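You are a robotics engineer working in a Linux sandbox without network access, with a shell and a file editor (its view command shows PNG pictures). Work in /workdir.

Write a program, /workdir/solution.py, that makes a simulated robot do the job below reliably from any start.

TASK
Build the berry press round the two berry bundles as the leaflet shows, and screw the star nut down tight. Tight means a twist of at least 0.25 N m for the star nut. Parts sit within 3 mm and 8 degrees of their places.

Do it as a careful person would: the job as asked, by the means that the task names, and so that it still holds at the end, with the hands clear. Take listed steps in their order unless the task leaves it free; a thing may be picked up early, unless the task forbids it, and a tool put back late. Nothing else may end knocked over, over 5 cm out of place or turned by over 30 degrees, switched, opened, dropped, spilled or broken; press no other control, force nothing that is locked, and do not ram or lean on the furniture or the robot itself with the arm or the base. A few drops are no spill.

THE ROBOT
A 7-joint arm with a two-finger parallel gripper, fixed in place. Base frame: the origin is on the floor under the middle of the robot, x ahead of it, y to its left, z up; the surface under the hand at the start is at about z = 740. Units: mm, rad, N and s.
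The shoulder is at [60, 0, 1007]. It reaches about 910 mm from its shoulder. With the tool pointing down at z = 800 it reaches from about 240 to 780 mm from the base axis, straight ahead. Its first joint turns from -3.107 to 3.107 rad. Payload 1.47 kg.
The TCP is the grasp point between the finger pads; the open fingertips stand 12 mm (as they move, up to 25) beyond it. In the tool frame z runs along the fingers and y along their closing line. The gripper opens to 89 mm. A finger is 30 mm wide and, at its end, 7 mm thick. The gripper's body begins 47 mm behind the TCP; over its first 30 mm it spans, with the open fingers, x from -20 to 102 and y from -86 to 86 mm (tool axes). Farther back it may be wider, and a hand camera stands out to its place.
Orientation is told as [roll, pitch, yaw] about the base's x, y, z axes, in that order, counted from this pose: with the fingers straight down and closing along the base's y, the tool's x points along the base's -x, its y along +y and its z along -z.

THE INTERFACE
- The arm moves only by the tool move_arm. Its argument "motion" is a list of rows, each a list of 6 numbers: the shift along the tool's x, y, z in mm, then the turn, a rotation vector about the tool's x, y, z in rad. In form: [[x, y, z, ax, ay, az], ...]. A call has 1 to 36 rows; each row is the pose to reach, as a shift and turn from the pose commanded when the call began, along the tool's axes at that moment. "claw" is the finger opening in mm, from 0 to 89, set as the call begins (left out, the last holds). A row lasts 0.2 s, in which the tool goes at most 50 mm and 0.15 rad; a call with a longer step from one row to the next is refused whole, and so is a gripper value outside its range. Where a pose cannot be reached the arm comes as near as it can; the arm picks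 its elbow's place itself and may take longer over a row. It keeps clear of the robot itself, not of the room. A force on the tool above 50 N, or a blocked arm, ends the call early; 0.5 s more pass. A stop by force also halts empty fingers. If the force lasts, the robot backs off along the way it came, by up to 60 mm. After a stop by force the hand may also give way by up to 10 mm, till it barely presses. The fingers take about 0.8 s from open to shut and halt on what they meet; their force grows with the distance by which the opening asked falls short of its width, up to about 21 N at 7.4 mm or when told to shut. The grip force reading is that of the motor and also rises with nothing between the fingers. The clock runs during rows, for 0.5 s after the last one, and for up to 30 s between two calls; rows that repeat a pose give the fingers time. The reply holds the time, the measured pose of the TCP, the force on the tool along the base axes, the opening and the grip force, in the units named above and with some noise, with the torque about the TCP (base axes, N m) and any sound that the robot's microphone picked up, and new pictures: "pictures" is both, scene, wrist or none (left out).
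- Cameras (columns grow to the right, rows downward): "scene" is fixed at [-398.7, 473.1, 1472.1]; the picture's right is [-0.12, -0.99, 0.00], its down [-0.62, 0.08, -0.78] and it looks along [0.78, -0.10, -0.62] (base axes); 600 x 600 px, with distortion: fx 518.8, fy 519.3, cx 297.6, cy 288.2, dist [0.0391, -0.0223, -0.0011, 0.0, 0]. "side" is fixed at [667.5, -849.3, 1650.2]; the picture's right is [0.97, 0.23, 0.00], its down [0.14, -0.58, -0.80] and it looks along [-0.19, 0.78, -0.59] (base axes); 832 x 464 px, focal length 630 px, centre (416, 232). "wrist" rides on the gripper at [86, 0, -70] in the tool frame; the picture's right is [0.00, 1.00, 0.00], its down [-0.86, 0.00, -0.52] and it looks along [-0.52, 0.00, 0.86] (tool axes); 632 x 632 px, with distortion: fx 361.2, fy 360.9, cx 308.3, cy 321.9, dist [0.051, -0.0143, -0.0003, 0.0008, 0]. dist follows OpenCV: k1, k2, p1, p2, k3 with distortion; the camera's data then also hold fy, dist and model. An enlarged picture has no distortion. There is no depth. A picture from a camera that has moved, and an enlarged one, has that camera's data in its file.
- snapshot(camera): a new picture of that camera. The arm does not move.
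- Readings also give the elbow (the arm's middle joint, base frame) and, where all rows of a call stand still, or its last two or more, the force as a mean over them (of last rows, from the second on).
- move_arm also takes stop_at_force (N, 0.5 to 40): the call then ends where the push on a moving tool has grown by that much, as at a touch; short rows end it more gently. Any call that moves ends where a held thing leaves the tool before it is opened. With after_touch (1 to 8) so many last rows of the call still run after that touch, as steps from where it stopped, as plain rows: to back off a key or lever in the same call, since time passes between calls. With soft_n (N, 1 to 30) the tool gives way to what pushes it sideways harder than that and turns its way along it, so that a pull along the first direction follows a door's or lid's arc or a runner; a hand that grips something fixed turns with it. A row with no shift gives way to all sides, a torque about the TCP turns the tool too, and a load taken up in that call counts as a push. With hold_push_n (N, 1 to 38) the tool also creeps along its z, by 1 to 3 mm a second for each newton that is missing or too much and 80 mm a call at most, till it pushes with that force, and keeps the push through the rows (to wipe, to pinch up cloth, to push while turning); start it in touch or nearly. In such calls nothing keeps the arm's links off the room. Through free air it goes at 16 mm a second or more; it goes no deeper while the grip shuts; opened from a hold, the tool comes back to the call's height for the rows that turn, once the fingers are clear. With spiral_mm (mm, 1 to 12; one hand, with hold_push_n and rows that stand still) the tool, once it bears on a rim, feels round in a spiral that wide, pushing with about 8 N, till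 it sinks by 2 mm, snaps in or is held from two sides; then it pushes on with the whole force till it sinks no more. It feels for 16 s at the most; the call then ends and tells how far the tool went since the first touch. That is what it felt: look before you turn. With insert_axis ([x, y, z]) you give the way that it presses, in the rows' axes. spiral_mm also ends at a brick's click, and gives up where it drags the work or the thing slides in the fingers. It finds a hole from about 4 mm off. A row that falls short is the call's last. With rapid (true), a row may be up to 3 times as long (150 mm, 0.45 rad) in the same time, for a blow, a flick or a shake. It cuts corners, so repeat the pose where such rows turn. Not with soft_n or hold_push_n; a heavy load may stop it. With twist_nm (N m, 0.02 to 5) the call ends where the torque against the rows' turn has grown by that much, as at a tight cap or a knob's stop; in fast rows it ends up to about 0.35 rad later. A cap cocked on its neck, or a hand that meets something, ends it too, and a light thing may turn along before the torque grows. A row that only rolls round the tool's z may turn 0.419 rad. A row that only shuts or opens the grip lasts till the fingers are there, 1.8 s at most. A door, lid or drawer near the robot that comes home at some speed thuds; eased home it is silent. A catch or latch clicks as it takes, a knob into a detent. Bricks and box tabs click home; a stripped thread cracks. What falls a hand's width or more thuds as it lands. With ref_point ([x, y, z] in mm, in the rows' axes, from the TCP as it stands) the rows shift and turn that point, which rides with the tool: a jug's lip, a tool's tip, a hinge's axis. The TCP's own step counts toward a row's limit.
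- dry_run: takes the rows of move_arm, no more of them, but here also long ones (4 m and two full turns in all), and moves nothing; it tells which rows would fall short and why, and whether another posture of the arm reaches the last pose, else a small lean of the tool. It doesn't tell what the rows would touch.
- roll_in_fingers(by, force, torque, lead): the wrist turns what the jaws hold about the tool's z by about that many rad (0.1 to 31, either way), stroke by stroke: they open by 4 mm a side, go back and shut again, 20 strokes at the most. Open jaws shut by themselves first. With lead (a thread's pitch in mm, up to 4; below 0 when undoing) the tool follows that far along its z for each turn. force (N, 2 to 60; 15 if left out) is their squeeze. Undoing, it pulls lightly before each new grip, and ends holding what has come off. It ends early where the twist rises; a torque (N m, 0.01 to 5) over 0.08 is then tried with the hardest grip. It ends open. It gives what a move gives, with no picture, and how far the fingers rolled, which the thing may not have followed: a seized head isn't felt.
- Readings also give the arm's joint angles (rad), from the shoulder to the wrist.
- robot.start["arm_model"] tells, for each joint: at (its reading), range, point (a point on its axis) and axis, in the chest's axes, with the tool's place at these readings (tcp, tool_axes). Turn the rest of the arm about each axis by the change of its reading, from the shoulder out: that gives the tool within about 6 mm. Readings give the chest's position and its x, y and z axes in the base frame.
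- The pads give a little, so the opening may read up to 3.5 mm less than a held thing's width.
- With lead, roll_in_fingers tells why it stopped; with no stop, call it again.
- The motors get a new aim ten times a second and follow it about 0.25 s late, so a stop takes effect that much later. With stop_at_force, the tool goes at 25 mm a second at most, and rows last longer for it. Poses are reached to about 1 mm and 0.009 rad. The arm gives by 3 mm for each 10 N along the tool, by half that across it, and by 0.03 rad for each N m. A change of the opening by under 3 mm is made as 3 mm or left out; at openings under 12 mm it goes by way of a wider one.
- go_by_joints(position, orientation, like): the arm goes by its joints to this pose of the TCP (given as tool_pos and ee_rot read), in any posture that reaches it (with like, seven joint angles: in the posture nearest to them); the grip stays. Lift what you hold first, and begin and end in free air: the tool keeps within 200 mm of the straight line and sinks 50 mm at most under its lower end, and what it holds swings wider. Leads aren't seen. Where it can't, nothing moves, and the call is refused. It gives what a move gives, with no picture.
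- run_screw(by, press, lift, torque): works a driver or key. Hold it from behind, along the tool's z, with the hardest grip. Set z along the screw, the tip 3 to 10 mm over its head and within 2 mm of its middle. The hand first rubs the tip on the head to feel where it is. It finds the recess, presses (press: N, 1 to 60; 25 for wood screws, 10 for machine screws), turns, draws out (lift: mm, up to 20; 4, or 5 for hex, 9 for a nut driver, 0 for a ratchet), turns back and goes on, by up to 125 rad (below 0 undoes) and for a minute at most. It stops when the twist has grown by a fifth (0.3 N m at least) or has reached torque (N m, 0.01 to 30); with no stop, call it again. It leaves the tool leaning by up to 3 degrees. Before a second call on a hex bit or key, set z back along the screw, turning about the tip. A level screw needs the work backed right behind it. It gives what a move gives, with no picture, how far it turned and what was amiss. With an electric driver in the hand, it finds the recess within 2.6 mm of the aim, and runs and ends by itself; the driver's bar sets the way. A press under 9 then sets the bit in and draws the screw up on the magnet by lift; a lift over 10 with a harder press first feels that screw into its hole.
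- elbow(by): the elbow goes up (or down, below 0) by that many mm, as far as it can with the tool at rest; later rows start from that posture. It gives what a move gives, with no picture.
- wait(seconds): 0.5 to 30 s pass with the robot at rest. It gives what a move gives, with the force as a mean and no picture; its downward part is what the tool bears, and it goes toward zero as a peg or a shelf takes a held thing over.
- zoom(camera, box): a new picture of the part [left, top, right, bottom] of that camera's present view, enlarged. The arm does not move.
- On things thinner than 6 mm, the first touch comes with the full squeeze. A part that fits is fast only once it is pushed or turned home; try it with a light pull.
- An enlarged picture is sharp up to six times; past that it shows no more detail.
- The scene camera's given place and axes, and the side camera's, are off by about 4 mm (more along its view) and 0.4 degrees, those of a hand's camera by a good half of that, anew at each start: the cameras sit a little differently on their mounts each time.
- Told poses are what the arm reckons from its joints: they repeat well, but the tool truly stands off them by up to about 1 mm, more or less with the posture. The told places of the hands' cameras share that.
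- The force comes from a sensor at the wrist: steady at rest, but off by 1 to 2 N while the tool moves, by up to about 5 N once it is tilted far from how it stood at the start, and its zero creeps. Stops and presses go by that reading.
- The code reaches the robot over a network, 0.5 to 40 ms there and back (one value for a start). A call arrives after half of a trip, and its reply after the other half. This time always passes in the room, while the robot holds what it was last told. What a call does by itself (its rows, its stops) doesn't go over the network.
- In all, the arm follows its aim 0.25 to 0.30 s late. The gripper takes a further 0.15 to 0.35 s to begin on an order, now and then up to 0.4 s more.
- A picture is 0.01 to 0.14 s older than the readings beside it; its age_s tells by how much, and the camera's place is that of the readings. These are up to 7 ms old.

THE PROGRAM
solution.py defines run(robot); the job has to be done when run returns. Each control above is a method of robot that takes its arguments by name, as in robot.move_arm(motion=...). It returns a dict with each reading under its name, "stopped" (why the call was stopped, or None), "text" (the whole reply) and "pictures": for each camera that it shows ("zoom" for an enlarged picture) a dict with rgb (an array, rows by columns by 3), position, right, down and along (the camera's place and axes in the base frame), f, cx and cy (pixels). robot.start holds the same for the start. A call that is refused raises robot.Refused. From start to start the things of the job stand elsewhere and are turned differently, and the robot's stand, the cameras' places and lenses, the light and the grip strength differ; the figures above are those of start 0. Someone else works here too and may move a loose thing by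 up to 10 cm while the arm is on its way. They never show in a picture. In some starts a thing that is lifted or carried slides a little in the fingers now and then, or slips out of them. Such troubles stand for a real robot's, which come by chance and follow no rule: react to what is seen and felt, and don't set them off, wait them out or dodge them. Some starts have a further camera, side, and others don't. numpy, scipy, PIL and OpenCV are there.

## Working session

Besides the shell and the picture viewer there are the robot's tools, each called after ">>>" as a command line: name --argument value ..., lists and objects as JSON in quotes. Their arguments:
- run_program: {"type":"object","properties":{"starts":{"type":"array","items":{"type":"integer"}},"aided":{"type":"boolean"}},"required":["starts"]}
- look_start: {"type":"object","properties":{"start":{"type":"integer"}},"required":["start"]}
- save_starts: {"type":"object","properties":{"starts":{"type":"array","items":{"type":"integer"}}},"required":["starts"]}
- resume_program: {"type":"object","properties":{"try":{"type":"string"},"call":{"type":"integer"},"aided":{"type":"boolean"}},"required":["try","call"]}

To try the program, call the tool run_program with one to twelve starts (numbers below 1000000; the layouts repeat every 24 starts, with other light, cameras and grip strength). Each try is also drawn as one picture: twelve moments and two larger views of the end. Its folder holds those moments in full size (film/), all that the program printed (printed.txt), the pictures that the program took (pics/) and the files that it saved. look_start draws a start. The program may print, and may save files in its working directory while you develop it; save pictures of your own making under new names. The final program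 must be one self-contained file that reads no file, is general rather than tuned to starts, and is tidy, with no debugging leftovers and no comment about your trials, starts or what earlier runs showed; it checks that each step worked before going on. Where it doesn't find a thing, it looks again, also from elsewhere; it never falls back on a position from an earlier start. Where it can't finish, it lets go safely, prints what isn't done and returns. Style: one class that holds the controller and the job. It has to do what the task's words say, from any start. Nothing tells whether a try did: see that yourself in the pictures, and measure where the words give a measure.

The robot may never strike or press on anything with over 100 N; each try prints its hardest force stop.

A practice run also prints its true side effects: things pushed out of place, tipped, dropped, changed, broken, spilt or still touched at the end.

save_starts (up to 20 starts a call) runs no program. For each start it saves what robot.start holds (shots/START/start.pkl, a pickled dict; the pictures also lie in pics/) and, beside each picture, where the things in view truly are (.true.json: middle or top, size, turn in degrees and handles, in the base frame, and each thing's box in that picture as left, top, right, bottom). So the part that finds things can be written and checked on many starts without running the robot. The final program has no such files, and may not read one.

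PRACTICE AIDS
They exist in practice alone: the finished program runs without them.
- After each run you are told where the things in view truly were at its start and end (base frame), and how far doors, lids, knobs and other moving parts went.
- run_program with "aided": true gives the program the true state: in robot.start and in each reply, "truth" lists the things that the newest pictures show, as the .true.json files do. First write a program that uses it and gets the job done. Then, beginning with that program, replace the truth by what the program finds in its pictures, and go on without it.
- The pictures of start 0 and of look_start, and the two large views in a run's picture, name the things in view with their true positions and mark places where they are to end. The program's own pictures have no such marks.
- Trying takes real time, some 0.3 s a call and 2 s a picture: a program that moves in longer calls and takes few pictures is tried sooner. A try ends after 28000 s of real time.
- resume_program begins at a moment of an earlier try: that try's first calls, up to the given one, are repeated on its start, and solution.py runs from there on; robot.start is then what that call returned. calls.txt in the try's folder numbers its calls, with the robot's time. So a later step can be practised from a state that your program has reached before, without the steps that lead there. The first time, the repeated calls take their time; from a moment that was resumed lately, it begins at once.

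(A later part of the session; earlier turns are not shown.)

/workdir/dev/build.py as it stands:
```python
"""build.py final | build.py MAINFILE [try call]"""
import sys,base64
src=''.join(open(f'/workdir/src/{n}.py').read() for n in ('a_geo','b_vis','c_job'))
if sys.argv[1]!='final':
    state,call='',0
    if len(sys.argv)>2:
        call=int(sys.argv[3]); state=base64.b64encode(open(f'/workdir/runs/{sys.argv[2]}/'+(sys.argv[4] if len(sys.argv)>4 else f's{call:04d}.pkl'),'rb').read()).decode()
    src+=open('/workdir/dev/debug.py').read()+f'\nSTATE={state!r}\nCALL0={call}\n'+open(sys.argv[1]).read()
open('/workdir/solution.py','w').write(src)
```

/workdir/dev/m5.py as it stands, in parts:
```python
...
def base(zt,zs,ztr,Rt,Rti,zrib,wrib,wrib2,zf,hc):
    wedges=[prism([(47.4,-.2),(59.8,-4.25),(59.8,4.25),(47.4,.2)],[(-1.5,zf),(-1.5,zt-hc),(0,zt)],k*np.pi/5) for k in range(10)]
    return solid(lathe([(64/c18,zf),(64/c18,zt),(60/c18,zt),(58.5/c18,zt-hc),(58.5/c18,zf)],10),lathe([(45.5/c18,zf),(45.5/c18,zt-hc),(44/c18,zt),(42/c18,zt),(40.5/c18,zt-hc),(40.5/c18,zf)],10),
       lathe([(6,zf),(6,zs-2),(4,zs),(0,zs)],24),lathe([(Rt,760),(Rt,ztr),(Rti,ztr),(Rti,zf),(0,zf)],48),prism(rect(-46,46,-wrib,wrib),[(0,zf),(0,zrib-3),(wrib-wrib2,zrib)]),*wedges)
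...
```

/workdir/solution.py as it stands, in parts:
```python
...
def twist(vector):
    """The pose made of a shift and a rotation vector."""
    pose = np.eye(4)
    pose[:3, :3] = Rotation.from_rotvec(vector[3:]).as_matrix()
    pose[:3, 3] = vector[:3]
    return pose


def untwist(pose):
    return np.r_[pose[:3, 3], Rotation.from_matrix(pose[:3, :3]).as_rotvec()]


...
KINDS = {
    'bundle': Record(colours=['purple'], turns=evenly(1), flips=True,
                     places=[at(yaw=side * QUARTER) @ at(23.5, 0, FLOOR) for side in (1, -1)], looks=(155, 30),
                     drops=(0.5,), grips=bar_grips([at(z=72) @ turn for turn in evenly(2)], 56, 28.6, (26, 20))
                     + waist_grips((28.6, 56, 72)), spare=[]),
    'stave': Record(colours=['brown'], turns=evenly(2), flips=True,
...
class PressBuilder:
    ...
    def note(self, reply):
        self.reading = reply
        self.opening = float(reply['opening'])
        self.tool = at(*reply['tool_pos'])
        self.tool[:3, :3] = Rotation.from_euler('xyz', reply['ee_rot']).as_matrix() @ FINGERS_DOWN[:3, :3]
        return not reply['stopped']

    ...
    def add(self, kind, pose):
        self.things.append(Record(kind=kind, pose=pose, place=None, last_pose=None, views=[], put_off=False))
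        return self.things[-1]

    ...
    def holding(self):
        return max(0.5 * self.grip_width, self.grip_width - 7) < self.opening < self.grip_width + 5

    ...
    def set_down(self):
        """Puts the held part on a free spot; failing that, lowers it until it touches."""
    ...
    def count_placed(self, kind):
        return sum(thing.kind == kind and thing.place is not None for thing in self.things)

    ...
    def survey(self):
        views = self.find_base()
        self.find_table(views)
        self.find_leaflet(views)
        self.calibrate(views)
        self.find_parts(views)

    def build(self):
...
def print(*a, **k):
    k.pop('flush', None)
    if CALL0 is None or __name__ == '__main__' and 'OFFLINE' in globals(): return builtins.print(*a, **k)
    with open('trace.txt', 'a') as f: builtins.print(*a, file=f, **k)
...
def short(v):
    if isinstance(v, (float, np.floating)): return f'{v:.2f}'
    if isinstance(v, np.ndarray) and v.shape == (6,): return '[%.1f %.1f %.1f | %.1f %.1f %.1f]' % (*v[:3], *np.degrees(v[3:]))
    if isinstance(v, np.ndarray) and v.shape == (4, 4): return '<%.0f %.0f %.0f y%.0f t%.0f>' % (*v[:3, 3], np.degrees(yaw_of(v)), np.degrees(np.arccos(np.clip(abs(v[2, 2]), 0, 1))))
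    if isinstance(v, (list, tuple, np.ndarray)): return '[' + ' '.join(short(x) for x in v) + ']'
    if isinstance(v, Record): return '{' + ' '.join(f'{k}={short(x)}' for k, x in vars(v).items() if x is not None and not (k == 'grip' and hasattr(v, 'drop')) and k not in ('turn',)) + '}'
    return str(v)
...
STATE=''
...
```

```bash
cd /workdir && cp -r src dev/src_017 && cat > dev/m_drop.py <<'EOF'
SEED = 1
def main(b):
    r = b.robot; raw = r.r
    rng = np.random.default_rng(int(np.abs(b.tool[:3, 3]).sum() * 10) + SEED)
    todo = {('stave', int(k)) for k in rng.choice(10, 2, replace=False)}
    if rng.random() < .5: todo.add(('bundle', int(rng.integers(2))))
    for kind in ('black hoop', 'top hoop', 'plate', 'block', 'nut'):
        if rng.random() < .45: todo.add((kind, 0))
    print('DROPS', sorted(todo))
    st = Record(n=None)
    class Dropper:
        Refused = raw.Refused; start = raw.start
        def __getattr__(s, name):
            def call(**kw):
                moving = name == 'go_by_joints' or name == 'move_arm' and np.abs(kw['motion']).max() > 8
                if st.n is None or not b.held or not moving: return getattr(raw, name)(**kw)
                if st.n > 1: st.n -= 1; return getattr(raw, name)(**kw)
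                if name == 'go_by_joints': raw.wait(seconds=0.5); raise raw.Refused('test')
                st.n = None
                rows = [np.array(x) for x in kw['motion']]; k = int(rng.integers(len(rows) // 3, len(rows)))
                more = {a: v for a, v in kw.items() if a != 'motion'}
                if k: raw.move_arm(motion=[x.tolist() for x in rows[:k]], **more); r.n += 1
                zero = twist(rows[k - 1]) if k else np.eye(4)
                rep = raw.move_arm(motion=[untwist(inv(zero) @ twist(x)).tolist() for x in rows[k:k + 4]], claw=min(89, b.opening + 7), **more)
                b.note(rep); print(f'  #{r.n} DROP', b.held.kind, short(b.tool @ b.in_hand), 'from base', short(inv(b.base.pose) @ b.tool @ b.in_hand))
                rep = dict(raw.move_arm(motion=[[0.0] * 6], claw=0)); r.n += 1; rep['stopped'] = 'test drop'
                return rep
            return call
    r.r = Dropper()
    lift = b.lift
    def armed():
        key = (b.held.kind, b.count_placed(b.held.kind))
        st.n = None
        if key in todo: todo.discard(key); st.n = int(rng.choice([1, 2, 2, 2, 3, 3, 4]))
        return lift()
    b.lift = armed
    let_go = b.let_go
    def disarmed(): st.n = None; let_go()
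    b.let_go = disarmed
    if not STATE: b.survey()
    fit_next = b.fit_next
    def tolerant(kind):
        try: fit_next(kind)
        except RuntimeError as e:
            print(f'  #{r.n} FAIL', e); builtins.print('FAIL', r.n, e)
            if kind != 'stave': raise
            if b.held and b.holding(): b.set_down()
            loose = [t for t in b.things if t.kind == kind and t.place is None]
            part = min(loose, key=lambda t: (t.pose is not None, not t.put_off, t.pose is not None and abs(t.pose[2, 2]) > .98))
            taken = [t.place for t in b.things if t.place is not None]
            part.place = next(p for p in KINDS[kind].places if not any(p is o for o in taken))
            if part.pose is None: part.pose = b.base.pose @ part.place
    b.fit_next = tolerant
    b.build()
EOF
python dev/build.py dev/m_drop.py && python -m py_compile solution.py && cat dev/ev.py
```

```text
"""events in runs: ev.py RUNPREFIX [maxlines] [kinds to skip]"""
import sys,glob,re
def num(l,k):
    m=re.search(k+r'=(-?[\d.]+)',l); return float(m.group(1)) if m else None
def vec(l,k):
    m=re.search(k+r'\[([^\]]*)\]',l); return [abs(float(x)) for x in m.group(1).replace('|','').split()] if m else None
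for d in sorted(glob.glob(f'/workdir/runs/{sys.argv[1]}*'),key=lambda d:int(d.split('start')[1])):
    out=[];kind='';last=''
    try: lines=open(d+'/trace.txt').read().split('\n')
    except OSError: continue
    for l in lines:
        if l.startswith('#'): last=l.split()[1]
        if l.startswith('=='): kind=l.split(' cpu')[0].split(' ',2)[2]; continue
        if kind in sys.argv[3:]: continue
        q=num(l,'quality'); q=1 if q is None else q; e=vec(l,'err '); e=max(e) if e else 0
        tag=l.split()[2] if l.startswith('#') and len(l.split())>2 else ''
        odd=('STOP' in l and kind!='nut') or 'REFUSED' in l or 'SOUND' in l or 'Error' in l or 'KEYS' in l or tag in('found','note')
        if tag=='inspect': odd|=q<0.7 or num(l,'share')<0 or e>2.5
        if tag=='confirm': odd|=q<0.52 or e>2.5
        if tag=='held':
            s=vec(l,'slid='); odd|=q<0.55 or max(s[:3])>3.5 or max(s[3:])>4 or e>2.5
        if tag=='seated': o=vec(l,'off='); odd|=q<0.65 or max(o[:3])>2.3 or max(o[3:5])>2.5 or e>3
        if tag=='surveyed': odd|=num(l,'score')<0.35
        if tag=='plan': odd|='plan=None' in l or ' base ' not in l
        if odd:
            l=re.sub(r'stopped in row (\d+): the force on the tool changed.*got',r'touch row \1',l); l=re.sub(r'; the commanded pose is now the measured one| all=\[.*?\]| tried=\[.*?\]|quality','',l)
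            out.append(l.strip()[:160])
    print('---',d.split('/')[-1],len(out),last); print('\n'.join(out[:int(sys.argv[2]) if len(sys.argv)>2 else 8]))
```

>>> run_program --starts '[100,101,102,103,104,105,106,107,108,109,110,111]' --aided true

```text
start 100: the program crashed; ended at 4 s after 3 calls; force stops 0; side effects: none; picture: runs/018_start100/film.png
truly, at the start (base frame, mm): berry bundle middle [122.0, 731.0, 776.0], turned 65.0 degrees; berry bundle middle [95.0, 450.0, 776.0], turned -148.0 degrees; oak stave middle [160.0, 483.0, 798.0], turned -37.0 degrees; oak stave middle [195.0, 457.0, 798.0], turned -37.0 degrees; oak stave middle [231.0, 431.0, 798.0], turned -37.0 degrees; oak stave middle [266.0, 405.0, 798.0], turned -37.0 degrees; oak stave middle [302.0, 379.0, 798.0], turned -37.0 degrees; oak stave middle [472.0, 132.0, 798.0], turned -40.0 degrees; oak stave middle [506.0, 104.0, 798.0], turned -40.0 degrees; oak stave middle [540.0, 76.0, 798.0], turned -40.0 degrees; oak stave middle [574.0, 48.0, 798.0], turned -40.0 degrees; oak stave middle [608.0, 20.0, 798.0], turned -40.0 degrees; black hoop middle [283.0, 614.0, 747.0], turned 72.0 degrees; rimmed top hoop middle [635.0, 235.0, 748.0], turned 62.0 degrees; pressing plate middle [776.0, 69.0, 760.0], turned 167.0 degrees; pressing block middle [183.0, 342.0, 751.0], turned -169.0 degrees
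truly, at the end (base frame, mm): berry bundle middle [122.0, 731.0, 776.0], turned 65.0 degrees; berry bundle middle [95.0, 450.0, 776.0], turned -148.0 degrees; oak stave middle [160.0, 483.0, 798.0], turned -37.0 degrees; oak stave middle [195.0, 457.0, 798.0], turned -37.0 degrees; oak stave middle [231.0, 431.0, 798.0], turned -37.0 degrees; oak stave middle [266.0, 405.0, 798.0], turned -37.0 degrees; oak stave middle [302.0, 379.0, 798.0], turned -37.0 degrees; oak stave middle [472.0, 132.0, 798.0], turned -40.0 degrees; oak stave middle [506.0, 104.0, 798.0], turned -40.0 degrees; oak stave middle [540.0, 76.0, 798.0], turned -40.0 degrees; oak stave middle [574.0, 48.0, 798.0], turned -40.0 degrees; oak stave middle [608.0, 20.0, 798.0], turned -40.0 degrees; black hoop middle [283.0, 614.0, 747.0], turned 72.0 degrees; rimmed top hoop middle [635.0, 235.0, 748.0], turned 62.0 degrees; pressing plate middle [776.0, 69.0, 760.0], turned 167.0 degrees; pressing block middle [183.0, 342.0, 751.0], turned -169.0 degrees
FAILED AttributeError("Can't get local object 'main.<locals>.armed'")
Traceback (most recent call last):
  File "solution.py", line 1588, in run
    open('s_end.pkl', 'wb').write(b.state())
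                                  ~~~~~~~^^
  File "solution.py", line 1556, in state
    try: return self.state_()
                ~~~~~~~~~~~^^
  File "solution.py", line 1560, in state_
    return pickle.dumps({k: v for k, v in vars(self).items() if k not in ('robot', 'reading', 'lens', 'tool', 'opening')} | dict(lens_=(self.lens.focal, self.lens.centre)))
           ~~~~~~~~~~~~^^^^^^^^^^^^^^^^^^^^^^^^^^^^^^^^^^^^^^^^^^^^^^^^^^^^^^^^^^^^^^^^^^^^^^^^^^^^^^^^^^^^^^^^^^^^^^^^^^^^^^^^^^^^^^^^^^^^^^^^^^^^^^^^^^^^^^^^^^^^^^^^^^^^^
AttributeError: Can't get local object 'main.<locals>.armed'

start 101: the program crashed; ended at 5 s after 3 calls; force stops 0; side effects: none; picture: runs/018_start101/film.png
truly, at the start (base frame, mm): berry bundle middle [574.0, 412.0, 776.0], turned 115.0 degrees; berry bundle middle [204.0, 505.0, 776.0], turned 178.0 degrees; oak stave middle [309.0, 413.0, 798.0], turned -39.0 degrees; oak stave middle [343.0, 385.0, 798.0], turned -39.0 degrees; oak stave middle [377.0, 357.0, 798.0], turned -39.0 degrees; oak stave middle [412.0, 330.0, 798.0], turned -39.0 degrees; oak stave middle [446.0, 302.0, 798.0], turned -39.0 degrees; oak stave middle [742.0, 33.0, 798.0], turned -65.0 degrees; oak stave middle [761.0, -7.0, 798.0], turned -65.0 degrees; oak stave middle [780.0, -47.0, 798.0], turned -65.0 degrees; oak stave middle [798.0, -87.0, 798.0], turned -65.0 degrees; oak stave middle [817.0, -126.0, 798.0], turned -65.0 degrees; black hoop middle [385.0, 622.0, 747.0], turned -129.0 degrees; rimmed top hoop middle [885.0, 97.0, 748.0], turned 54.0 degrees; pressing plate middle [718.0, 157.0, 760.0], turned 138.0 degrees; pressing block middle [536.0, 356.0, 751.0], turned 136.0 degrees
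truly, at the end (base frame, mm): berry bundle middle [574.0, 412.0, 776.0], turned 115.0 degrees; berry bundle middle [204.0, 505.0, 776.0], turned 178.0 degrees; oak stave middle [309.0, 413.0, 798.0], turned -39.0 degrees; oak stave middle [343.0, 385.0, 798.0], turned -39.0 degrees; oak stave middle [377.0, 357.0, 798.0], turned -39.0 degrees; oak stave middle [412.0, 330.0, 798.0], turned -39.0 degrees; oak stave middle [446.0, 302.0, 798.0], turned -39.0 degrees; oak stave middle [742.0, 33.0, 798.0], turned -65.0 degrees; oak stave middle [761.0, -7.0, 798.0], turned -65.0 degrees; oak stave middle [780.0, -47.0, 798.0], turned -65.0 degrees; oak stave middle [798.0, -87.0, 798.0], turned -65.0 degrees; oak stave middle [817.0, -126.0, 798.0], turned -65.0 degrees; black hoop middle [385.0, 622.0, 747.0], turned -129.0 degrees; rimmed top hoop middle [885.0, 97.0, 748.0], turned 54.0 degrees; pressing plate middle [718.0, 157.0, 760.0], turned 138.0 degrees; pressing block middle [536.0, 356.0, 751.0], turned 136.0 degrees
FAILED AttributeError("Can't get local object 'main.<locals>.armed'")
Traceback (most recent call last):
  File "solution.py", line 1588, in run
    open('s_end.pkl', 'wb').write(b.state())
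                                  ~~~~~~~^^
  File "solution.py", line 1556, in state
    try: return self.state_()
                ~~~~~~~~~~~^^
  File "solution.py", line 1560, in state_
    return pickle.dumps({k: v for k, v in vars(self).items() if k not in ('robot', 'reading', 'lens', 'tool', 'opening')} | dict(lens_=(self.lens.focal, self.lens.centre)))
           ~~~~~~~~~~~~^^^^^^^^^^^^^^^^^^^^^^^^^^^^^^^^^^^^^^^^^^^^^^^^^^^^^^^^^^^^^^^^^^^^^^^^^^^^^^^^^^^^^^^^^^^^^^^^^^^^^^^^^^^^^^^^^^^^^^^^^^^^^^^^^^^^^^^^^^^^^^^^^^^^^
AttributeError: Can't get local object 'main.<locals>.armed'

start 102: the program crashed; ended at 5 s after 3 calls; force stops 0; side effects: none; picture: runs/018_start102/film.png
truly, at the start (base frame, mm): berry bundle middle [495.0, 646.0, 776.0], turned -18.0 degrees; berry bundle middle [256.0, 610.0, 776.0], turned -73.0 degrees; oak stave middle [207.0, 521.0, 798.0], turned -63.0 degrees; oak stave middle [227.0, 482.0, 798.0], turned -63.0 degrees; oak stave middle [248.0, 443.0, 798.0], turned -63.0 degrees; oak stave middle [268.0, 404.0, 798.0], turned -63.0 degrees; oak stave middle [288.0, 365.0, 798.0], turned -63.0 degrees; oak stave middle [610.0, 0.0, 798.0], turned -50.0 degrees; oak stave middle [638.0, -34.0, 798.0], turned -50.0 degrees; oak stave middle [666.0, -67.0, 798.0], turned -50.0 degrees; oak stave middle [694.0, -101.0, 798.0], turned -50.0 degrees; oak stave middle [722.0, -135.0, 798.0], turned -50.0 degrees; black hoop middle [476.0, 454.0, 747.0], turned -55.0 degrees; rimmed top hoop middle [688.0, 192.0, 748.0], turned -138.0 degrees; pressing plate middle [762.0, 51.0, 760.0], turned -73.0 degrees; pressing block middle [390.0, 234.0, 751.0], turned -172.0 degrees
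truly, at the end (base frame, mm): berry bundle middle [495.0, 646.0, 776.0], turned -18.0 degrees; berry bundle middle [256.0, 610.0, 776.0], turned -73.0 degrees; oak stave middle [207.0, 521.0, 798.0], turned -63.0 degrees; oak stave middle [227.0, 482.0, 798.0], turned -63.0 degrees; oak stave middle [248.0, 443.0, 798.0], turned -63.0 degrees; oak stave middle [268.0, 404.0, 798.0], turned -63.0 degrees; oak stave middle [288.0, 365.0, 798.0], turned -63.0 degrees; oak stave middle [610.0, 0.0, 798.0], turned -50.0 degrees; oak stave middle [638.0, -34.0, 798.0], turned -50.0 degrees; oak stave middle [666.0, -67.0, 798.0], turned -50.0 degrees; oak stave middle [694.0, -101.0, 798.0], turned -50.0 degrees; oak stave middle [722.0, -135.0, 798.0], turned -50.0 degrees; black hoop middle [476.0, 454.0, 747.0], turned -55.0 degrees; rimmed top hoop middle [688.0, 192.0, 748.0], turned -138.0 degrees; pressing plate middle [762.0, 51.0, 760.0], turned -73.0 degrees; pressing block middle [390.0, 234.0, 751.0], turned -172.0 degrees
FAILED AttributeError("Can't get local object 'main.<locals>.armed'")
Traceback (most recent call last):
  File "solution.py", line 1588, in run
    open('s_end.pkl', 'wb').write(b.state())
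                                  ~~~~~~~^^
  File "solution.py", line 1556, in state
    try: return self.state_()
                ~~~~~~~~~~~^^
  File "solution.py", line 1560, in state_
    return pickle.dumps({k: v for k, v in vars(self).items() if k not in ('robot', 'reading', 'lens', 'tool', 'opening')} | dict(lens_=(self.lens.focal, self.lens.centre)))
           ~~~~~~~~~~~~^^^^^^^^^^^^^^^^^^^^^^^^^^^^^^^^^^^^^^^^^^^^^^^^^^^^^^^^^^^^^^^^^^^^^^^^^^^^^^^^^^^^^^^^^^^^^^^^^^^^^^^^^^^^^^^^^^^^^^^^^^^^^^^^^^^^^^^^^^^^^^^^^^^^^
AttributeError: Can't get local object 'main.<locals>.armed'

start 103: the program crashed; ended at 4 s after 3 calls; force stops 0; side effects: none; picture: runs/018_start103/film.png
truly, at the start (base frame, mm): berry bundle middle [183.0, 357.0, 776.0], turned -4.0 degrees; berry bundle middle [558.0, 474.0, 776.0], turned 67.0 degrees; oak stave middle [131.0, 536.0, 798.0], turned -36.0 degrees; oak stave middle [167.0, 511.0, 798.0], turned -36.0 degrees; oak stave middle [203.0, 485.0, 798.0], turned -36.0 degrees; oak stave middle [239.0, 459.0, 798.0], turned -36.0 degrees; oak stave middle [274.0, 434.0, 798.0], turned -36.0 degrees; oak stave middle [434.0, 135.0, 798.0], turned -27.0 degrees; oak stave middle [473.0, 115.0, 798.0], turned -27.0 degrees; oak stave middle [512.0, 95.0, 798.0], turned -27.0 degrees; oak stave middle [551.0, 75.0, 798.0], turned -27.0 degrees; oak stave middle [590.0, 55.0, 798.0], turned -27.0 degrees; black hoop middle [426.0, 564.0, 747.0], turned 143.0 degrees; rimmed top hoop middle [639.0, 251.0, 748.0], turned -7.0 degrees; pressing plate middle [715.0, 14.0, 760.0], turned -107.0 degrees; pressing block middle [114.0, 441.0, 751.0], turned -67.0 degrees
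truly, at the end (base frame, mm): berry bundle middle [183.0, 357.0, 776.0], turned -4.0 degrees; berry bundle middle [558.0, 474.0, 776.0], turned 67.0 degrees; oak stave middle [131.0, 536.0, 798.0], turned -36.0 degrees; oak stave middle [167.0, 511.0, 798.0], turned -36.0 degrees; oak stave middle [203.0, 485.0, 798.0], turned -36.0 degrees; oak stave middle [239.0, 459.0, 798.0], turned -36.0 degrees; oak stave middle [274.0, 434.0, 798.0], turned -36.0 degrees; oak stave middle [434.0, 135.0, 798.0], turned -27.0 degrees; oak stave middle [473.0, 115.0, 798.0], turned -27.0 degrees; oak stave middle [512.0, 95.0, 798.0], turned -27.0 degrees; oak stave middle [551.0, 75.0, 798.0], turned -27.0 degrees; oak stave middle [590.0, 55.0, 798.0], turned -27.0 degrees; black hoop middle [426.0, 564.0, 747.0], turned 143.0 degrees; rimmed top hoop middle [639.0, 251.0, 748.0], turned -7.0 degrees; pressing plate middle [715.0, 14.0, 760.0], turned -107.0 degrees; pressing block middle [114.0, 441.0, 751.0], turned -67.0 degrees
FAILED AttributeError("Can't get local object 'main.<locals>.armed'")
Traceback (most recent call last):
  File "solution.py", line 1588, in run
    open('s_end.pkl', 'wb').write(b.state())
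                                  ~~~~~~~^^
  File "solution.py", line 1556, in state
    try: return self.state_()
                ~~~~~~~~~~~^^
  File "solution.py", line 1560, in state_
    return pickle.dumps({k: v for k, v in vars(self).items() if k not in ('robot', 'reading', 'lens', 'tool', 'opening')} | dict(lens_=(self.lens.focal, self.lens.centre)))
           ~~~~~~~~~~~~^^^^^^^^^^^^^^^^^^^^^^^^^^^^^^^^^^^^^^^^^^^^^^^^^^^^^^^^^^^^^^^^^^^^^^^^^^^^^^^^^^^^^^^^^^^^^^^^^^^^^^^^^^^^^^^^^^^^^^^^^^^^^^^^^^^^^^^^^^^^^^^^^^^^^
AttributeError: Can't get local object 'main.<locals>.armed'

start 104: the program crashed; ended at 5 s after 3 calls; force stops 0; side effects: none; picture: runs/018_start104/film.png
truly, at the start (base frame, mm): berry bundle middle [171.0, 344.0, 776.0], turned 59.0 degrees; berry bundle middle [113.0, 598.0, 776.0], turned -39.0 degrees; oak stave middle [172.0, 463.0, 798.0], turned -48.0 degrees; oak stave middle [201.0, 430.0, 798.0], turned -48.0 degrees; oak stave middle [230.0, 397.0, 798.0], turned -48.0 degrees; oak stave middle [260.0, 365.0, 798.0], turned -48.0 degrees; oak stave middle [289.0, 332.0, 798.0], turned -48.0 degrees; oak stave middle [525.0, 60.0, 798.0], turned -45.0 degrees; oak stave middle [557.0, 29.0, 798.0], turned -45.0 degrees; oak stave middle [588.0, -3.0, 798.0], turned -45.0 degrees; oak stave middle [619.0, -34.0, 798.0], turned -45.0 degrees; oak stave middle [650.0, -65.0, 798.0], turned -45.0 degrees; black hoop middle [428.0, 426.0, 747.0], turned -167.0 degrees; rimmed top hoop middle [730.0, 195.0, 748.0], turned 45.0 degrees; pressing plate middle [862.0, 110.0, 760.0], turned -68.0 degrees; pressing block middle [347.0, 273.0, 751.0], turned -178.0 degrees
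truly, at the end (base frame, mm): berry bundle middle [171.0, 344.0, 776.0], turned 59.0 degrees; berry bundle middle [113.0, 598.0, 776.0], turned -39.0 degrees; oak stave middle [172.0, 463.0, 798.0], turned -48.0 degrees; oak stave middle [201.0, 430.0, 798.0], turned -48.0 degrees; oak stave middle [230.0, 397.0, 798.0], turned -48.0 degrees; oak stave middle [260.0, 365.0, 798.0], turned -48.0 degrees; oak stave middle [289.0, 332.0, 798.0], turned -48.0 degrees; oak stave middle [525.0, 60.0, 798.0], turned -45.0 degrees; oak stave middle [557.0, 29.0, 798.0], turned -45.0 degrees; oak stave middle [588.0, -3.0, 798.0], turned -45.0 degrees; oak stave middle [619.0, -34.0, 798.0], turned -45.0 degrees; oak stave middle [650.0, -65.0, 798.0], turned -45.0 degrees; black hoop middle [428.0, 426.0, 747.0], turned -167.0 degrees; rimmed top hoop middle [730.0, 195.0, 748.0], turned 45.0 degrees; pressing plate middle [862.0, 110.0, 760.0], turned -68.0 degrees; pressing block middle [347.0, 273.0, 751.0], turned -178.0 degrees
FAILED AttributeError("Can't get local object 'main.<locals>.armed'")
Traceback (most recent call last):
  File "solution.py", line 1588, in run
    open('s_end.pkl', 'wb').write(b.state())
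                                  ~~~~~~~^^
  File "solution.py", line 1556, in state
    try: return self.state_()
                ~~~~~~~~~~~^^
  File "solution.py", line 1560, in state_
    return pickle.dumps({k: v for k, v in vars(self).items() if k not in ('robot', 'reading', 'lens', 'tool', 'opening')} | dict(lens_=(self.lens.focal, self.lens.centre)))
           ~~~~~~~~~~~~^^^^^^^^^^^^^^^^^^^^^^^^^^^^^^^^^^^^^^^^^^^^^^^^^^^^^^^^^^^^^^^^^^^^^^^^^^^^^^^^^^^^^^^^^^^^^^^^^^^^^^^^^^^^^^^^^^^^^^^^^^^^^^^^^^^^^^^^^^^^^^^^^^^^^
AttributeError: Can't get local object 'main.<locals>.armed'

start 105: the program crashed; ended at 4 s after 3 calls; force stops 0; side effects: none; picture: runs/018_start105/film.png
truly, at the start (base frame, mm): berry bundle middle [284.0, 240.0, 776.0], turned -113.0 degrees; berry bundle middle [134.0, 454.0, 776.0], turned -77.0 degrees; oak stave middle [230.0, 430.0, 798.0], turned -51.0 degrees; oak stave middle [258.0, 396.0, 798.0], turned -51.0 degrees; oak stave middle [286.0, 362.0, 798.0], turned -51.0 degrees; oak stave middle [314.0, 328.0, 798.0], turned -51.0 degrees; oak stave middle [342.0, 294.0, 798.0], turned -51.0 degrees; oak stave middle [606.0, 42.0, 798.0], turned -43.0 degrees; oak stave middle [638.0, 12.0, 798.0], turned -43.0 degrees; oak stave middle [670.0, -18.0, 798.0], turned -43.0 degrees; oak stave middle [703.0, -48.0, 798.0], turned -43.0 degrees; oak stave middle [735.0, -78.0, 798.0], turned -43.0 degrees; black hoop middle [491.0, 461.0, 747.0], turned 38.0 degrees; rimmed top hoop middle [744.0, 111.0, 748.0], turned 36.0 degrees; pressing plate middle [836.0, -35.0, 760.0], turned -79.0 degrees; pressing block middle [465.0, 151.0, 751.0], turned -11.0 degrees
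truly, at the end (base frame, mm): berry bundle middle [284.0, 240.0, 776.0], turned -113.0 degrees; berry bundle middle [134.0, 454.0, 776.0], turned -77.0 degrees; oak stave middle [230.0, 430.0, 798.0], turned -51.0 degrees; oak stave middle [258.0, 396.0, 798.0], turned -51.0 degrees; oak stave middle [286.0, 362.0, 798.0], turned -51.0 degrees; oak stave middle [314.0, 328.0, 798.0], turned -51.0 degrees; oak stave middle [342.0, 294.0, 798.0], turned -51.0 degrees; oak stave middle [606.0, 42.0, 798.0], turned -43.0 degrees; oak stave middle [638.0, 12.0, 798.0], turned -43.0 degrees; oak stave middle [670.0, -18.0, 798.0], turned -43.0 degrees; oak stave middle [703.0, -48.0, 798.0], turned -43.0 degrees; oak stave middle [735.0, -78.0, 798.0], turned -43.0 degrees; black hoop middle [491.0, 461.0, 747.0], turned 38.0 degrees; rimmed top hoop middle [744.0, 111.0, 748.0], turned 36.0 degrees; pressing plate middle [836.0, -35.0, 760.0], turned -79.0 degrees; pressing block middle [465.0, 151.0, 751.0], turned -11.0 degrees
FAILED AttributeError("Can't get local object 'main.<locals>.armed'")
Traceback (most recent call last):
  File "solution.py", line 1588, in run
    open('s_end.pkl', 'wb').write(b.state())
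                                  ~~~~~~~^^
  File "solution.py", line 1556, in state
    try: return self.state_()
                ~~~~~~~~~~~^^
  File "solution.py", line 1560, in state_
    return pickle.dumps({k: v for k, v in vars(self).items() if k not in ('robot', 'reading', 'lens', 'tool', 'opening')} | dict(lens_=(self.lens.focal, self.lens.centre)))
           ~~~~~~~~~~~~^^^^^^^^^^^^^^^^^^^^^^^^^^^^^^^^^^^^^^^^^^^^^^^^^^^^^^^^^^^^^^^^^^^^^^^^^^^^^^^^^^^^^^^^^^^^^^^^^^^^^^^^^^^^^^^^^^^^^^^^^^^^^^^^^^^^^^^^^^^^^^^^^^^^^
AttributeError: Can't get local object 'main.<locals>.armed'

start 106: the program crashed; ended at 5 s after 3 calls; force stops 0; side effects: none; picture: runs/018_start106/film.png
truly, at the start (base frame, mm): berry bundle middle [235.0, 316.0, 776.0], turned -25.0 degrees; berry bundle middle [267.0, 625.0, 776.0], turned -160.0 degrees; oak stave middle [186.0, 499.0, 798.0], turned -49.0 degrees; oak stave middle [215.0, 465.0, 798.0], turned -49.0 degrees; oak stave middle [244.0, 432.0, 798.0], turned -49.0 degrees; oak stave middle [273.0, 399.0, 798.0], turned -49.0 degrees; oak stave middle [302.0, 366.0, 798.0], turned -49.0 degrees; oak stave middle [599.0, 44.0, 798.0], turned -45.0 degrees; oak stave middle [630.0, 13.0, 798.0], turned -45.0 degrees; oak stave middle [661.0, -18.0, 798.0], turned -45.0 degrees; oak stave middle [692.0, -49.0, 798.0], turned -45.0 degrees; oak stave middle [723.0, -80.0, 798.0], turned -45.0 degrees; black hoop middle [429.0, 541.0, 747.0], turned -68.0 degrees; rimmed top hoop middle [753.0, 104.0, 748.0], turned -92.0 degrees; pressing plate middle [885.0, -134.0, 760.0], turned -173.0 degrees; pressing block middle [347.0, 280.0, 751.0], turned -101.0 degrees
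truly, at the end (base frame, mm): berry bundle middle [235.0, 316.0, 776.0], turned -25.0 degrees; berry bundle middle [267.0, 625.0, 776.0], turned -160.0 degrees; oak stave middle [186.0, 499.0, 798.0], turned -49.0 degrees; oak stave middle [215.0, 465.0, 798.0], turned -49.0 degrees; oak stave middle [244.0, 432.0, 798.0], turned -49.0 degrees; oak stave middle [273.0, 399.0, 798.0], turned -49.0 degrees; oak stave middle [302.0, 366.0, 798.0], turned -49.0 degrees; oak stave middle [599.0, 44.0, 798.0], turned -45.0 degrees; oak stave middle [630.0, 13.0, 798.0], turned -45.0 degrees; oak stave middle [661.0, -18.0, 798.0], turned -45.0 degrees; oak stave middle [692.0, -49.0, 798.0], turned -45.0 degrees; oak stave middle [723.0, -80.0, 798.0], turned -45.0 degrees; black hoop middle [429.0, 541.0, 747.0], turned -68.0 degrees; rimmed top hoop middle [753.0, 104.0, 748.0], turned -92.0 degrees; pressing plate middle [885.0, -134.0, 760.0], turned -173.0 degrees; pressing block middle [347.0, 280.0, 751.0], turned -101.0 degrees
FAILED AttributeError("Can't get local object 'main.<locals>.armed'")
Traceback (most recent call last):
  File "solution.py", line 1588, in run
    open('s_end.pkl', 'wb').write(b.state())
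                                  ~~~~~~~^^
  File "solution.py", line 1556, in state
    try: return self.state_()
                ~~~~~~~~~~~^^
  File "solution.py", line 1560, in state_
    return pickle.dumps({k: v for k, v in vars(self).items() if k not in ('robot', 'reading', 'lens', 'tool', 'opening')} | dict(lens_=(self.lens.focal, self.lens.centre)))
           ~~~~~~~~~~~~^^^^^^^^^^^^^^^^^^^^^^^^^^^^^^^^^^^^^^^^^^^^^^^^^^^^^^^^^^^^^^^^^^^^^^^^^^^^^^^^^^^^^^^^^^^^^^^^^^^^^^^^^^^^^^^^^^^^^^^^^^^^^^^^^^^^^^^^^^^^^^^^^^^^^
AttributeError: Can't get local object 'main.<locals>.armed'

start 107: the program crashed; ended at 5 s after 3 calls; force stops 0; side effects: none; picture: runs/018_start107/film.png
truly, at the start (base frame, mm): berry bundle middle [253.0, 343.0, 776.0], turned -143.0 degrees; berry bundle middle [225.0, 494.0, 776.0], turned -120.0 degrees; oak stave middle [319.0, 374.0, 798.0], turned -47.0 degrees; oak stave middle [349.0, 342.0, 798.0], turned -47.0 degrees; oak stave middle [378.0, 310.0, 798.0], turned -47.0 degrees; oak stave middle [408.0, 277.0, 798.0], turned -47.0 degrees; oak stave middle [438.0, 245.0, 798.0], turned -47.0 degrees; oak stave middle [662.0, 6.0, 798.0], turned -45.0 degrees; oak stave middle [693.0, -25.0, 798.0], turned -45.0 degrees; oak stave middle [724.0, -56.0, 798.0], turned -45.0 degrees; oak stave middle [756.0, -87.0, 798.0], turned -45.0 degrees; oak stave middle [787.0, -118.0, 798.0], turned -45.0 degrees; black hoop middle [487.0, 543.0, 747.0], turned 53.0 degrees; rimmed top hoop middle [732.0, 92.0, 748.0], turned 136.0 degrees; pressing plate middle [870.0, -17.0, 760.0], turned 160.0 degrees; pressing block middle [528.0, 4.0, 751.0], turned -52.0 degrees
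truly, at the end (base frame, mm): berry bundle middle [253.0, 343.0, 776.0], turned -143.0 degrees; berry bundle middle [225.0, 494.0, 776.0], turned -120.0 degrees; oak stave middle [319.0, 374.0, 798.0], turned -47.0 degrees; oak stave middle [349.0, 342.0, 798.0], turned -47.0 degrees; oak stave middle [378.0, 310.0, 798.0], turned -47.0 degrees; oak stave middle [408.0, 277.0, 798.0], turned -47.0 degrees; oak stave middle [438.0, 245.0, 798.0], turned -47.0 degrees; oak stave middle [662.0, 6.0, 798.0], turned -45.0 degrees; oak stave middle [693.0, -25.0, 798.0], turned -45.0 degrees; oak stave middle [724.0, -56.0, 798.0], turned -45.0 degrees; oak stave middle [756.0, -87.0, 798.0], turned -45.0 degrees; oak stave middle [787.0, -118.0, 798.0], turned -45.0 degrees; black hoop middle [487.0, 543.0, 747.0], turned 53.0 degrees; rimmed top hoop middle [732.0, 92.0, 748.0], turned 136.0 degrees; pressing plate middle [870.0, -17.0, 760.0], turned 160.0 degrees; pressing block middle [528.0, 4.0, 751.0], turned -52.0 degrees
FAILED AttributeError("Can't get local object 'main.<locals>.armed'")
Traceback (most recent call last):
  File "solution.py", line 1588, in run
    open('s_end.pkl', 'wb').write(b.state())
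                                  ~~~~~~~^^
  File "solution.py", line 1556, in state
    try: return self.state_()
                ~~~~~~~~~~~^^
  File "solution.py", line 1560, in state_
    return pickle.dumps({k: v for k, v in vars(self).items() if k not in ('robot', 'reading', 'lens', 'tool', 'opening')} | dict(lens_=(self.lens.focal, self.lens.centre)))
           ~~~~~~~~~~~~^^^^^^^^^^^^^^^^^^^^^^^^^^^^^^^^^^^^^^^^^^^^^^^^^^^^^^^^^^^^^^^^^^^^^^^^^^^^^^^^^^^^^^^^^^^^^^^^^^^^^^^^^^^^^^^^^^^^^^^^^^^^^^^^^^^^^^^^^^^^^^^^^^^^^
AttributeError: Can't get local object 'main.<locals>.armed'

start 108: the program crashed; ended at 5 s after 3 calls; force stops 0; side effects: none; picture: runs/018_start108/film.png
truly, at the start (base frame, mm): berry bundle middle [406.0, 672.0, 776.0], turned -57.0 degrees; berry bundle middle [194.0, 543.0, 776.0], turned -139.0 degrees; oak stave middle [277.0, 455.0, 798.0], turned -30.0 degrees; oak stave middle [315.0, 434.0, 798.0], turned -30.0 degrees; oak stave middle [353.0, 412.0, 798.0], turned -30.0 degrees; oak stave middle [391.0, 390.0, 798.0], turned -30.0 degrees; oak stave middle [430.0, 368.0, 798.0], turned -30.0 degrees; oak stave middle [585.0, 136.0, 798.0], turned -38.0 degrees; oak stave middle [619.0, 108.0, 798.0], turned -38.0 degrees; oak stave middle [654.0, 81.0, 798.0], turned -38.0 degrees; oak stave middle [689.0, 54.0, 798.0], turned -38.0 degrees; oak stave middle [723.0, 27.0, 798.0], turned -38.0 degrees; black hoop middle [527.0, 500.0, 747.0], turned 59.0 degrees; rimmed top hoop middle [833.0, 154.0, 748.0], turned -121.0 degrees; pressing plate middle [895.0, -48.0, 760.0], turned 52.0 degrees; pressing block middle [599.0, 29.0, 751.0], turned 139.0 degrees
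truly, at the end (base frame, mm): berry bundle middle [406.0, 672.0, 776.0], turned -57.0 degrees; berry bundle middle [194.0, 543.0, 776.0], turned -139.0 degrees; oak stave middle [277.0, 455.0, 798.0], turned -30.0 degrees; oak stave middle [315.0, 434.0, 798.0], turned -30.0 degrees; oak stave middle [353.0, 412.0, 798.0], turned -30.0 degrees; oak stave middle [391.0, 390.0, 798.0], turned -30.0 degrees; oak stave middle [430.0, 368.0, 798.0], turned -30.0 degrees; oak stave middle [585.0, 136.0, 798.0], turned -38.0 degrees; oak stave middle [619.0, 108.0, 798.0], turned -38.0 degrees; oak stave middle [654.0, 81.0, 798.0], turned -38.0 degrees; oak stave middle [689.0, 54.0, 798.0], turned -38.0 degrees; oak stave middle [723.0, 27.0, 798.0], turned -38.0 degrees; black hoop middle [527.0, 500.0, 747.0], turned 59.0 degrees; rimmed top hoop middle [833.0, 154.0, 748.0], turned -121.0 degrees; pressing plate middle [895.0, -48.0, 760.0], turned 52.0 degrees; pressing block middle [599.0, 29.0, 751.0], turned 139.0 degrees
FAILED AttributeError("Can't get local object 'main.<locals>.armed'")
Traceback (most recent call last):
  File "solution.py", line 1588, in run
    open('s_end.pkl', 'wb').write(b.state())
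                                  ~~~~~~~^^
  File "solution.py", line 1556, in state
    try: return self.state_()
                ~~~~~~~~~~~^^
  File "solution.py", line 1560, in state_
    return pickle.dumps({k: v for k, v in vars(self).items() if k not in ('robot', 'reading', 'lens', 'tool', 'opening')} | dict(lens_=(self.lens.focal, self.lens.centre)))
           ~~~~~~~~~~~~^^^^^^^^^^^^^^^^^^^^^^^^^^^^^^^^^^^^^^^^^^^^^^^^^^^^^^^^^^^^^^^^^^^^^^^^^^^^^^^^^^^^^^^^^^^^^^^^^^^^^^^^^^^^^^^^^^^^^^^^^^^^^^^^^^^^^^^^^^^^^^^^^^^^^
AttributeError: Can't get local object 'main.<locals>.armed'

start 109: the program crashed; ended at 4 s after 3 calls; force stops 0; side effects: none; picture: runs/018_start109/film.png
truly, at the start (base frame, mm): berry bundle middle [130.0, 500.0, 776.0], turned 164.0 degrees; berry bundle middle [443.0, 699.0, 776.0], turned 48.0 degrees; oak stave middle [238.0, 446.0, 798.0], turned -37.0 degrees; oak stave middle [273.0, 419.0, 798.0], turned -37.0 degrees; oak stave middle [308.0, 393.0, 798.0], turned -37.0 degrees; oak stave middle [343.0, 366.0, 798.0], turned -37.0 degrees; oak stave middle [378.0, 339.0, 798.0], turned -37.0 degrees; oak stave middle [510.0, 178.0, 798.0], turned -40.0 degrees; oak stave middle [544.0, 150.0, 798.0], turned -40.0 degrees; oak stave middle [578.0, 122.0, 798.0], turned -40.0 degrees; oak stave middle [612.0, 94.0, 798.0], turned -40.0 degrees; oak stave middle [646.0, 66.0, 798.0], turned -40.0 degrees; black hoop middle [236.0, 681.0, 747.0], turned -79.0 degrees; rimmed top hoop middle [695.0, 257.0, 748.0], turned 101.0 degrees; pressing plate middle [759.0, 29.0, 760.0], turned -102.0 degrees; pressing block middle [432.0, 579.0, 751.0], turned -177.0 degrees
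truly, at the end (base frame, mm): berry bundle middle [130.0, 500.0, 776.0], turned 164.0 degrees; berry bundle middle [443.0, 699.0, 776.0], turned 48.0 degrees; oak stave middle [238.0, 446.0, 798.0], turned -37.0 degrees; oak stave middle [273.0, 419.0, 798.0], turned -37.0 degrees; oak stave middle [308.0, 393.0, 798.0], turned -37.0 degrees; oak stave middle [343.0, 366.0, 798.0], turned -37.0 degrees; oak stave middle [378.0, 339.0, 798.0], turned -37.0 degrees; oak stave middle [510.0, 178.0, 798.0], turned -40.0 degrees; oak stave middle [544.0, 150.0, 798.0], turned -40.0 degrees; oak stave middle [578.0, 122.0, 798.0], turned -40.0 degrees; oak stave middle [612.0, 94.0, 798.0], turned -40.0 degrees; oak stave middle [646.0, 66.0, 798.0], turned -40.0 degrees; black hoop middle [236.0, 681.0, 747.0], turned -79.0 degrees; rimmed top hoop middle [695.0, 257.0, 748.0], turned 101.0 degrees; pressing plate middle [759.0, 29.0, 760.0], turned -102.0 degrees; pressing block middle [432.0, 579.0, 751.0], turned -177.0 degrees
FAILED AttributeError("Can't get local object 'main.<locals>.armed'")
Traceback (most recent call last):
  File "solution.py", line 1588, in run
    open('s_end.pkl', 'wb').write(b.state())
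                                  ~~~~~~~^^
  File "solution.py", line 1556, in state
    try: return self.state_()
                ~~~~~~~~~~~^^
  File "solution.py", line 1560, in state_
    return pickle.dumps({k: v for k, v in vars(self).items() if k not in ('robot', 'reading', 'lens', 'tool', 'opening')} | dict(lens_=(self.lens.focal, self.lens.centre)))
           ~~~~~~~~~~~~^^^^^^^^^^^^^^^^^^^^^^^^^^^^^^^^^^^^^^^^^^^^^^^^^^^^^^^^^^^^^^^^^^^^^^^^^^^^^^^^^^^^^^^^^^^^^^^^^^^^^^^^^^^^^^^^^^^^^^^^^^^^^^^^^^^^^^^^^^^^^^^^^^^^^
AttributeError: Can't get local object 'main.<locals>.armed'

start 110: the program crashed; ended at 5 s after 3 calls; force stops 0; side effects: none; picture: runs/018_start110/film.png
truly, at the start (base frame, mm): berry bundle middle [206.0, 592.0, 776.0], turned 127.0 degrees; berry bundle middle [93.0, 543.0, 776.0], turned -171.0 degrees; oak stave middle [142.0, 368.0, 798.0], turned -27.0 degrees; oak stave middle [181.0, 348.0, 798.0], turned -27.0 degrees; oak stave middle [220.0, 328.0, 798.0], turned -27.0 degrees; oak stave middle [259.0, 308.0, 798.0], turned -27.0 degrees; oak stave middle [298.0, 288.0, 798.0], turned -27.0 degrees; oak stave middle [564.0, 25.0, 798.0], turned -42.0 degrees; oak stave middle [597.0, -5.0, 798.0], turned -42.0 degrees; oak stave middle [629.0, -34.0, 798.0], turned -42.0 degrees; oak stave middle [662.0, -64.0, 798.0], turned -42.0 degrees; oak stave middle [694.0, -94.0, 798.0], turned -42.0 degrees; black hoop middle [350.0, 471.0, 747.0], turned 36.0 degrees; rimmed top hoop middle [654.0, 178.0, 748.0], turned 28.0 degrees; pressing plate middle [854.0, -48.0, 760.0], turned -153.0 degrees; pressing block middle [495.0, 81.0, 751.0], turned -106.0 degrees
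truly, at the end (base frame, mm): berry bundle middle [206.0, 592.0, 776.0], turned 127.0 degrees; berry bundle middle [93.0, 543.0, 776.0], turned -171.0 degrees; oak stave middle [142.0, 368.0, 798.0], turned -27.0 degrees; oak stave middle [181.0, 348.0, 798.0], turned -27.0 degrees; oak stave middle [220.0, 328.0, 798.0], turned -27.0 degrees; oak stave middle [259.0, 308.0, 798.0], turned -27.0 degrees; oak stave middle [298.0, 288.0, 798.0], turned -27.0 degrees; oak stave middle [564.0, 25.0, 798.0], turned -42.0 degrees; oak stave middle [597.0, -5.0, 798.0], turned -42.0 degrees; oak stave middle [629.0, -34.0, 798.0], turned -42.0 degrees; oak stave middle [662.0, -64.0, 798.0], turned -42.0 degrees; oak stave middle [694.0, -94.0, 798.0], turned -42.0 degrees; black hoop middle [350.0, 471.0, 747.0], turned 36.0 degrees; rimmed top hoop middle [654.0, 178.0, 748.0], turned 28.0 degrees; pressing plate middle [854.0, -48.0, 760.0], turned -153.0 degrees; pressing block middle [495.0, 81.0, 751.0], turned -106.0 degrees
FAILED AttributeError("Can't get local object 'main.<locals>.armed'")
Traceback (most recent call last):
  File "solution.py", line 1588, in run
    open('s_end.pkl', 'wb').write(b.state())
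                                  ~~~~~~~^^
  File "solution.py", line 1556, in state
    try: return self.state_()
                ~~~~~~~~~~~^^
  File "solution.py", line 1560, in state_
    return pickle.dumps({k: v for k, v in vars(self).items() if k not in ('robot', 'reading', 'lens', 'tool', 'opening')} | dict(lens_=(self.lens.focal, self.lens.centre)))
           ~~~~~~~~~~~~^^^^^^^^^^^^^^^^^^^^^^^^^^^^^^^^^^^^^^^^^^^^^^^^^^^^^^^^^^^^^^^^^^^^^^^^^^^^^^^^^^^^^^^^^^^^^^^^^^^^^^^^^^^^^^^^^^^^^^^^^^^^^^^^^^^^^^^^^^^^^^^^^^^^^
AttributeError: Can't get local object 'main.<locals>.armed'

start 111: the program crashed; ended at 5 s after 3 calls; force stops 0; side effects: none; picture: runs/018_start111/film.png
truly, at the start (base frame, mm): berry bundle middle [713.0, 18.0, 776.0], turned 59.0 degrees; berry bundle middle [679.0, 367.0, 776.0], turned 1.0 degrees; oak stave middle [486.0, 339.0, 798.0], turned -105.0 degrees; oak stave middle [475.0, 297.0, 798.0], turned -105.0 degrees; oak stave middle [463.0, 254.0, 798.0], turned -105.0 degrees; oak stave middle [452.0, 212.0, 798.0], turned -105.0 degrees; oak stave middle [440.0, 169.0, 798.0], turned -105.0 degrees; oak stave middle [516.0, -247.0, 798.0], turned -91.0 degrees; oak stave middle [515.0, -291.0, 798.0], turned -91.0 degrees; oak stave middle [514.0, -335.0, 798.0], turned -91.0 degrees; oak stave middle [513.0, -379.0, 798.0], turned -91.0 degrees; oak stave middle [512.0, -423.0, 798.0], turned -91.0 degrees; black hoop middle [658.0, 152.0, 747.0], turned -176.0 degrees; rimmed top hoop middle [674.0, -201.0, 748.0], turned -151.0 degrees; pressing plate middle [634.0, -450.0, 760.0], turned -165.0 degrees; pressing block middle [479.0, 65.0, 751.0], turned 119.0 degrees
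truly, at the end (base frame, mm): berry bundle middle [713.0, 18.0, 776.0], turned 59.0 degrees; berry bundle middle [679.0, 367.0, 776.0], turned 1.0 degrees; oak stave middle [486.0, 339.0, 798.0], turned -105.0 degrees; oak stave middle [475.0, 297.0, 798.0], turned -105.0 degrees; oak stave middle [463.0, 254.0, 798.0], turned -105.0 degrees; oak stave middle [452.0, 212.0, 798.0], turned -105.0 degrees; oak stave middle [440.0, 169.0, 798.0], turned -105.0 degrees; oak stave middle [516.0, -247.0, 798.0], turned -91.0 degrees; oak stave middle [515.0, -291.0, 798.0], turned -91.0 degrees; oak stave middle [514.0, -335.0, 798.0], turned -91.0 degrees; oak stave middle [513.0, -379.0, 798.0], turned -91.0 degrees; oak stave middle [512.0, -423.0, 798.0], turned -91.0 degrees; black hoop middle [658.0, 152.0, 747.0], turned -176.0 degrees; rimmed top hoop middle [674.0, -201.0, 748.0], turned -151.0 degrees; pressing plate middle [634.0, -450.0, 760.0], turned -165.0 degrees; pressing block middle [479.0, 65.0, 751.0], turned 119.0 degrees
FAILED AttributeError("Can't get local object 'main.<locals>.armed'")
Traceback (most recent call last):
  File "solution.py", line 1588, in run
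    open('s_end.pkl', 'wb').write(b.state())
                                  ~~~~~~~^^
  File "solution.py", line 1556, in state
    try: return self.state_()
                ~~~~~~~~~~~^^
  File "solution.py", line 1560, in state_
    return pickle.dumps({k: v for k, v in vars(self).items() if k not in ('robot', 'reading', 'lens', 'tool', 'opening')} | dict(lens_=(self.lens.focal, self.lens.centre)))
           ~~~~~~~~~~~~^^^^^^^^^^^^^^^^^^^^^^^^^^^^^^^^^^^^^^^^^^^^^^^^^^^^^^^^^^^^^^^^^^^^^^^^^^^^^^^^^^^^^^^^^^^^^^^^^^^^^^^^^^^^^^^^^^^^^^^^^^^^^^^^^^^^^^^^^^^^^^^^^^^^^
AttributeError: Can't get local object 'main.<locals>.armed'
```

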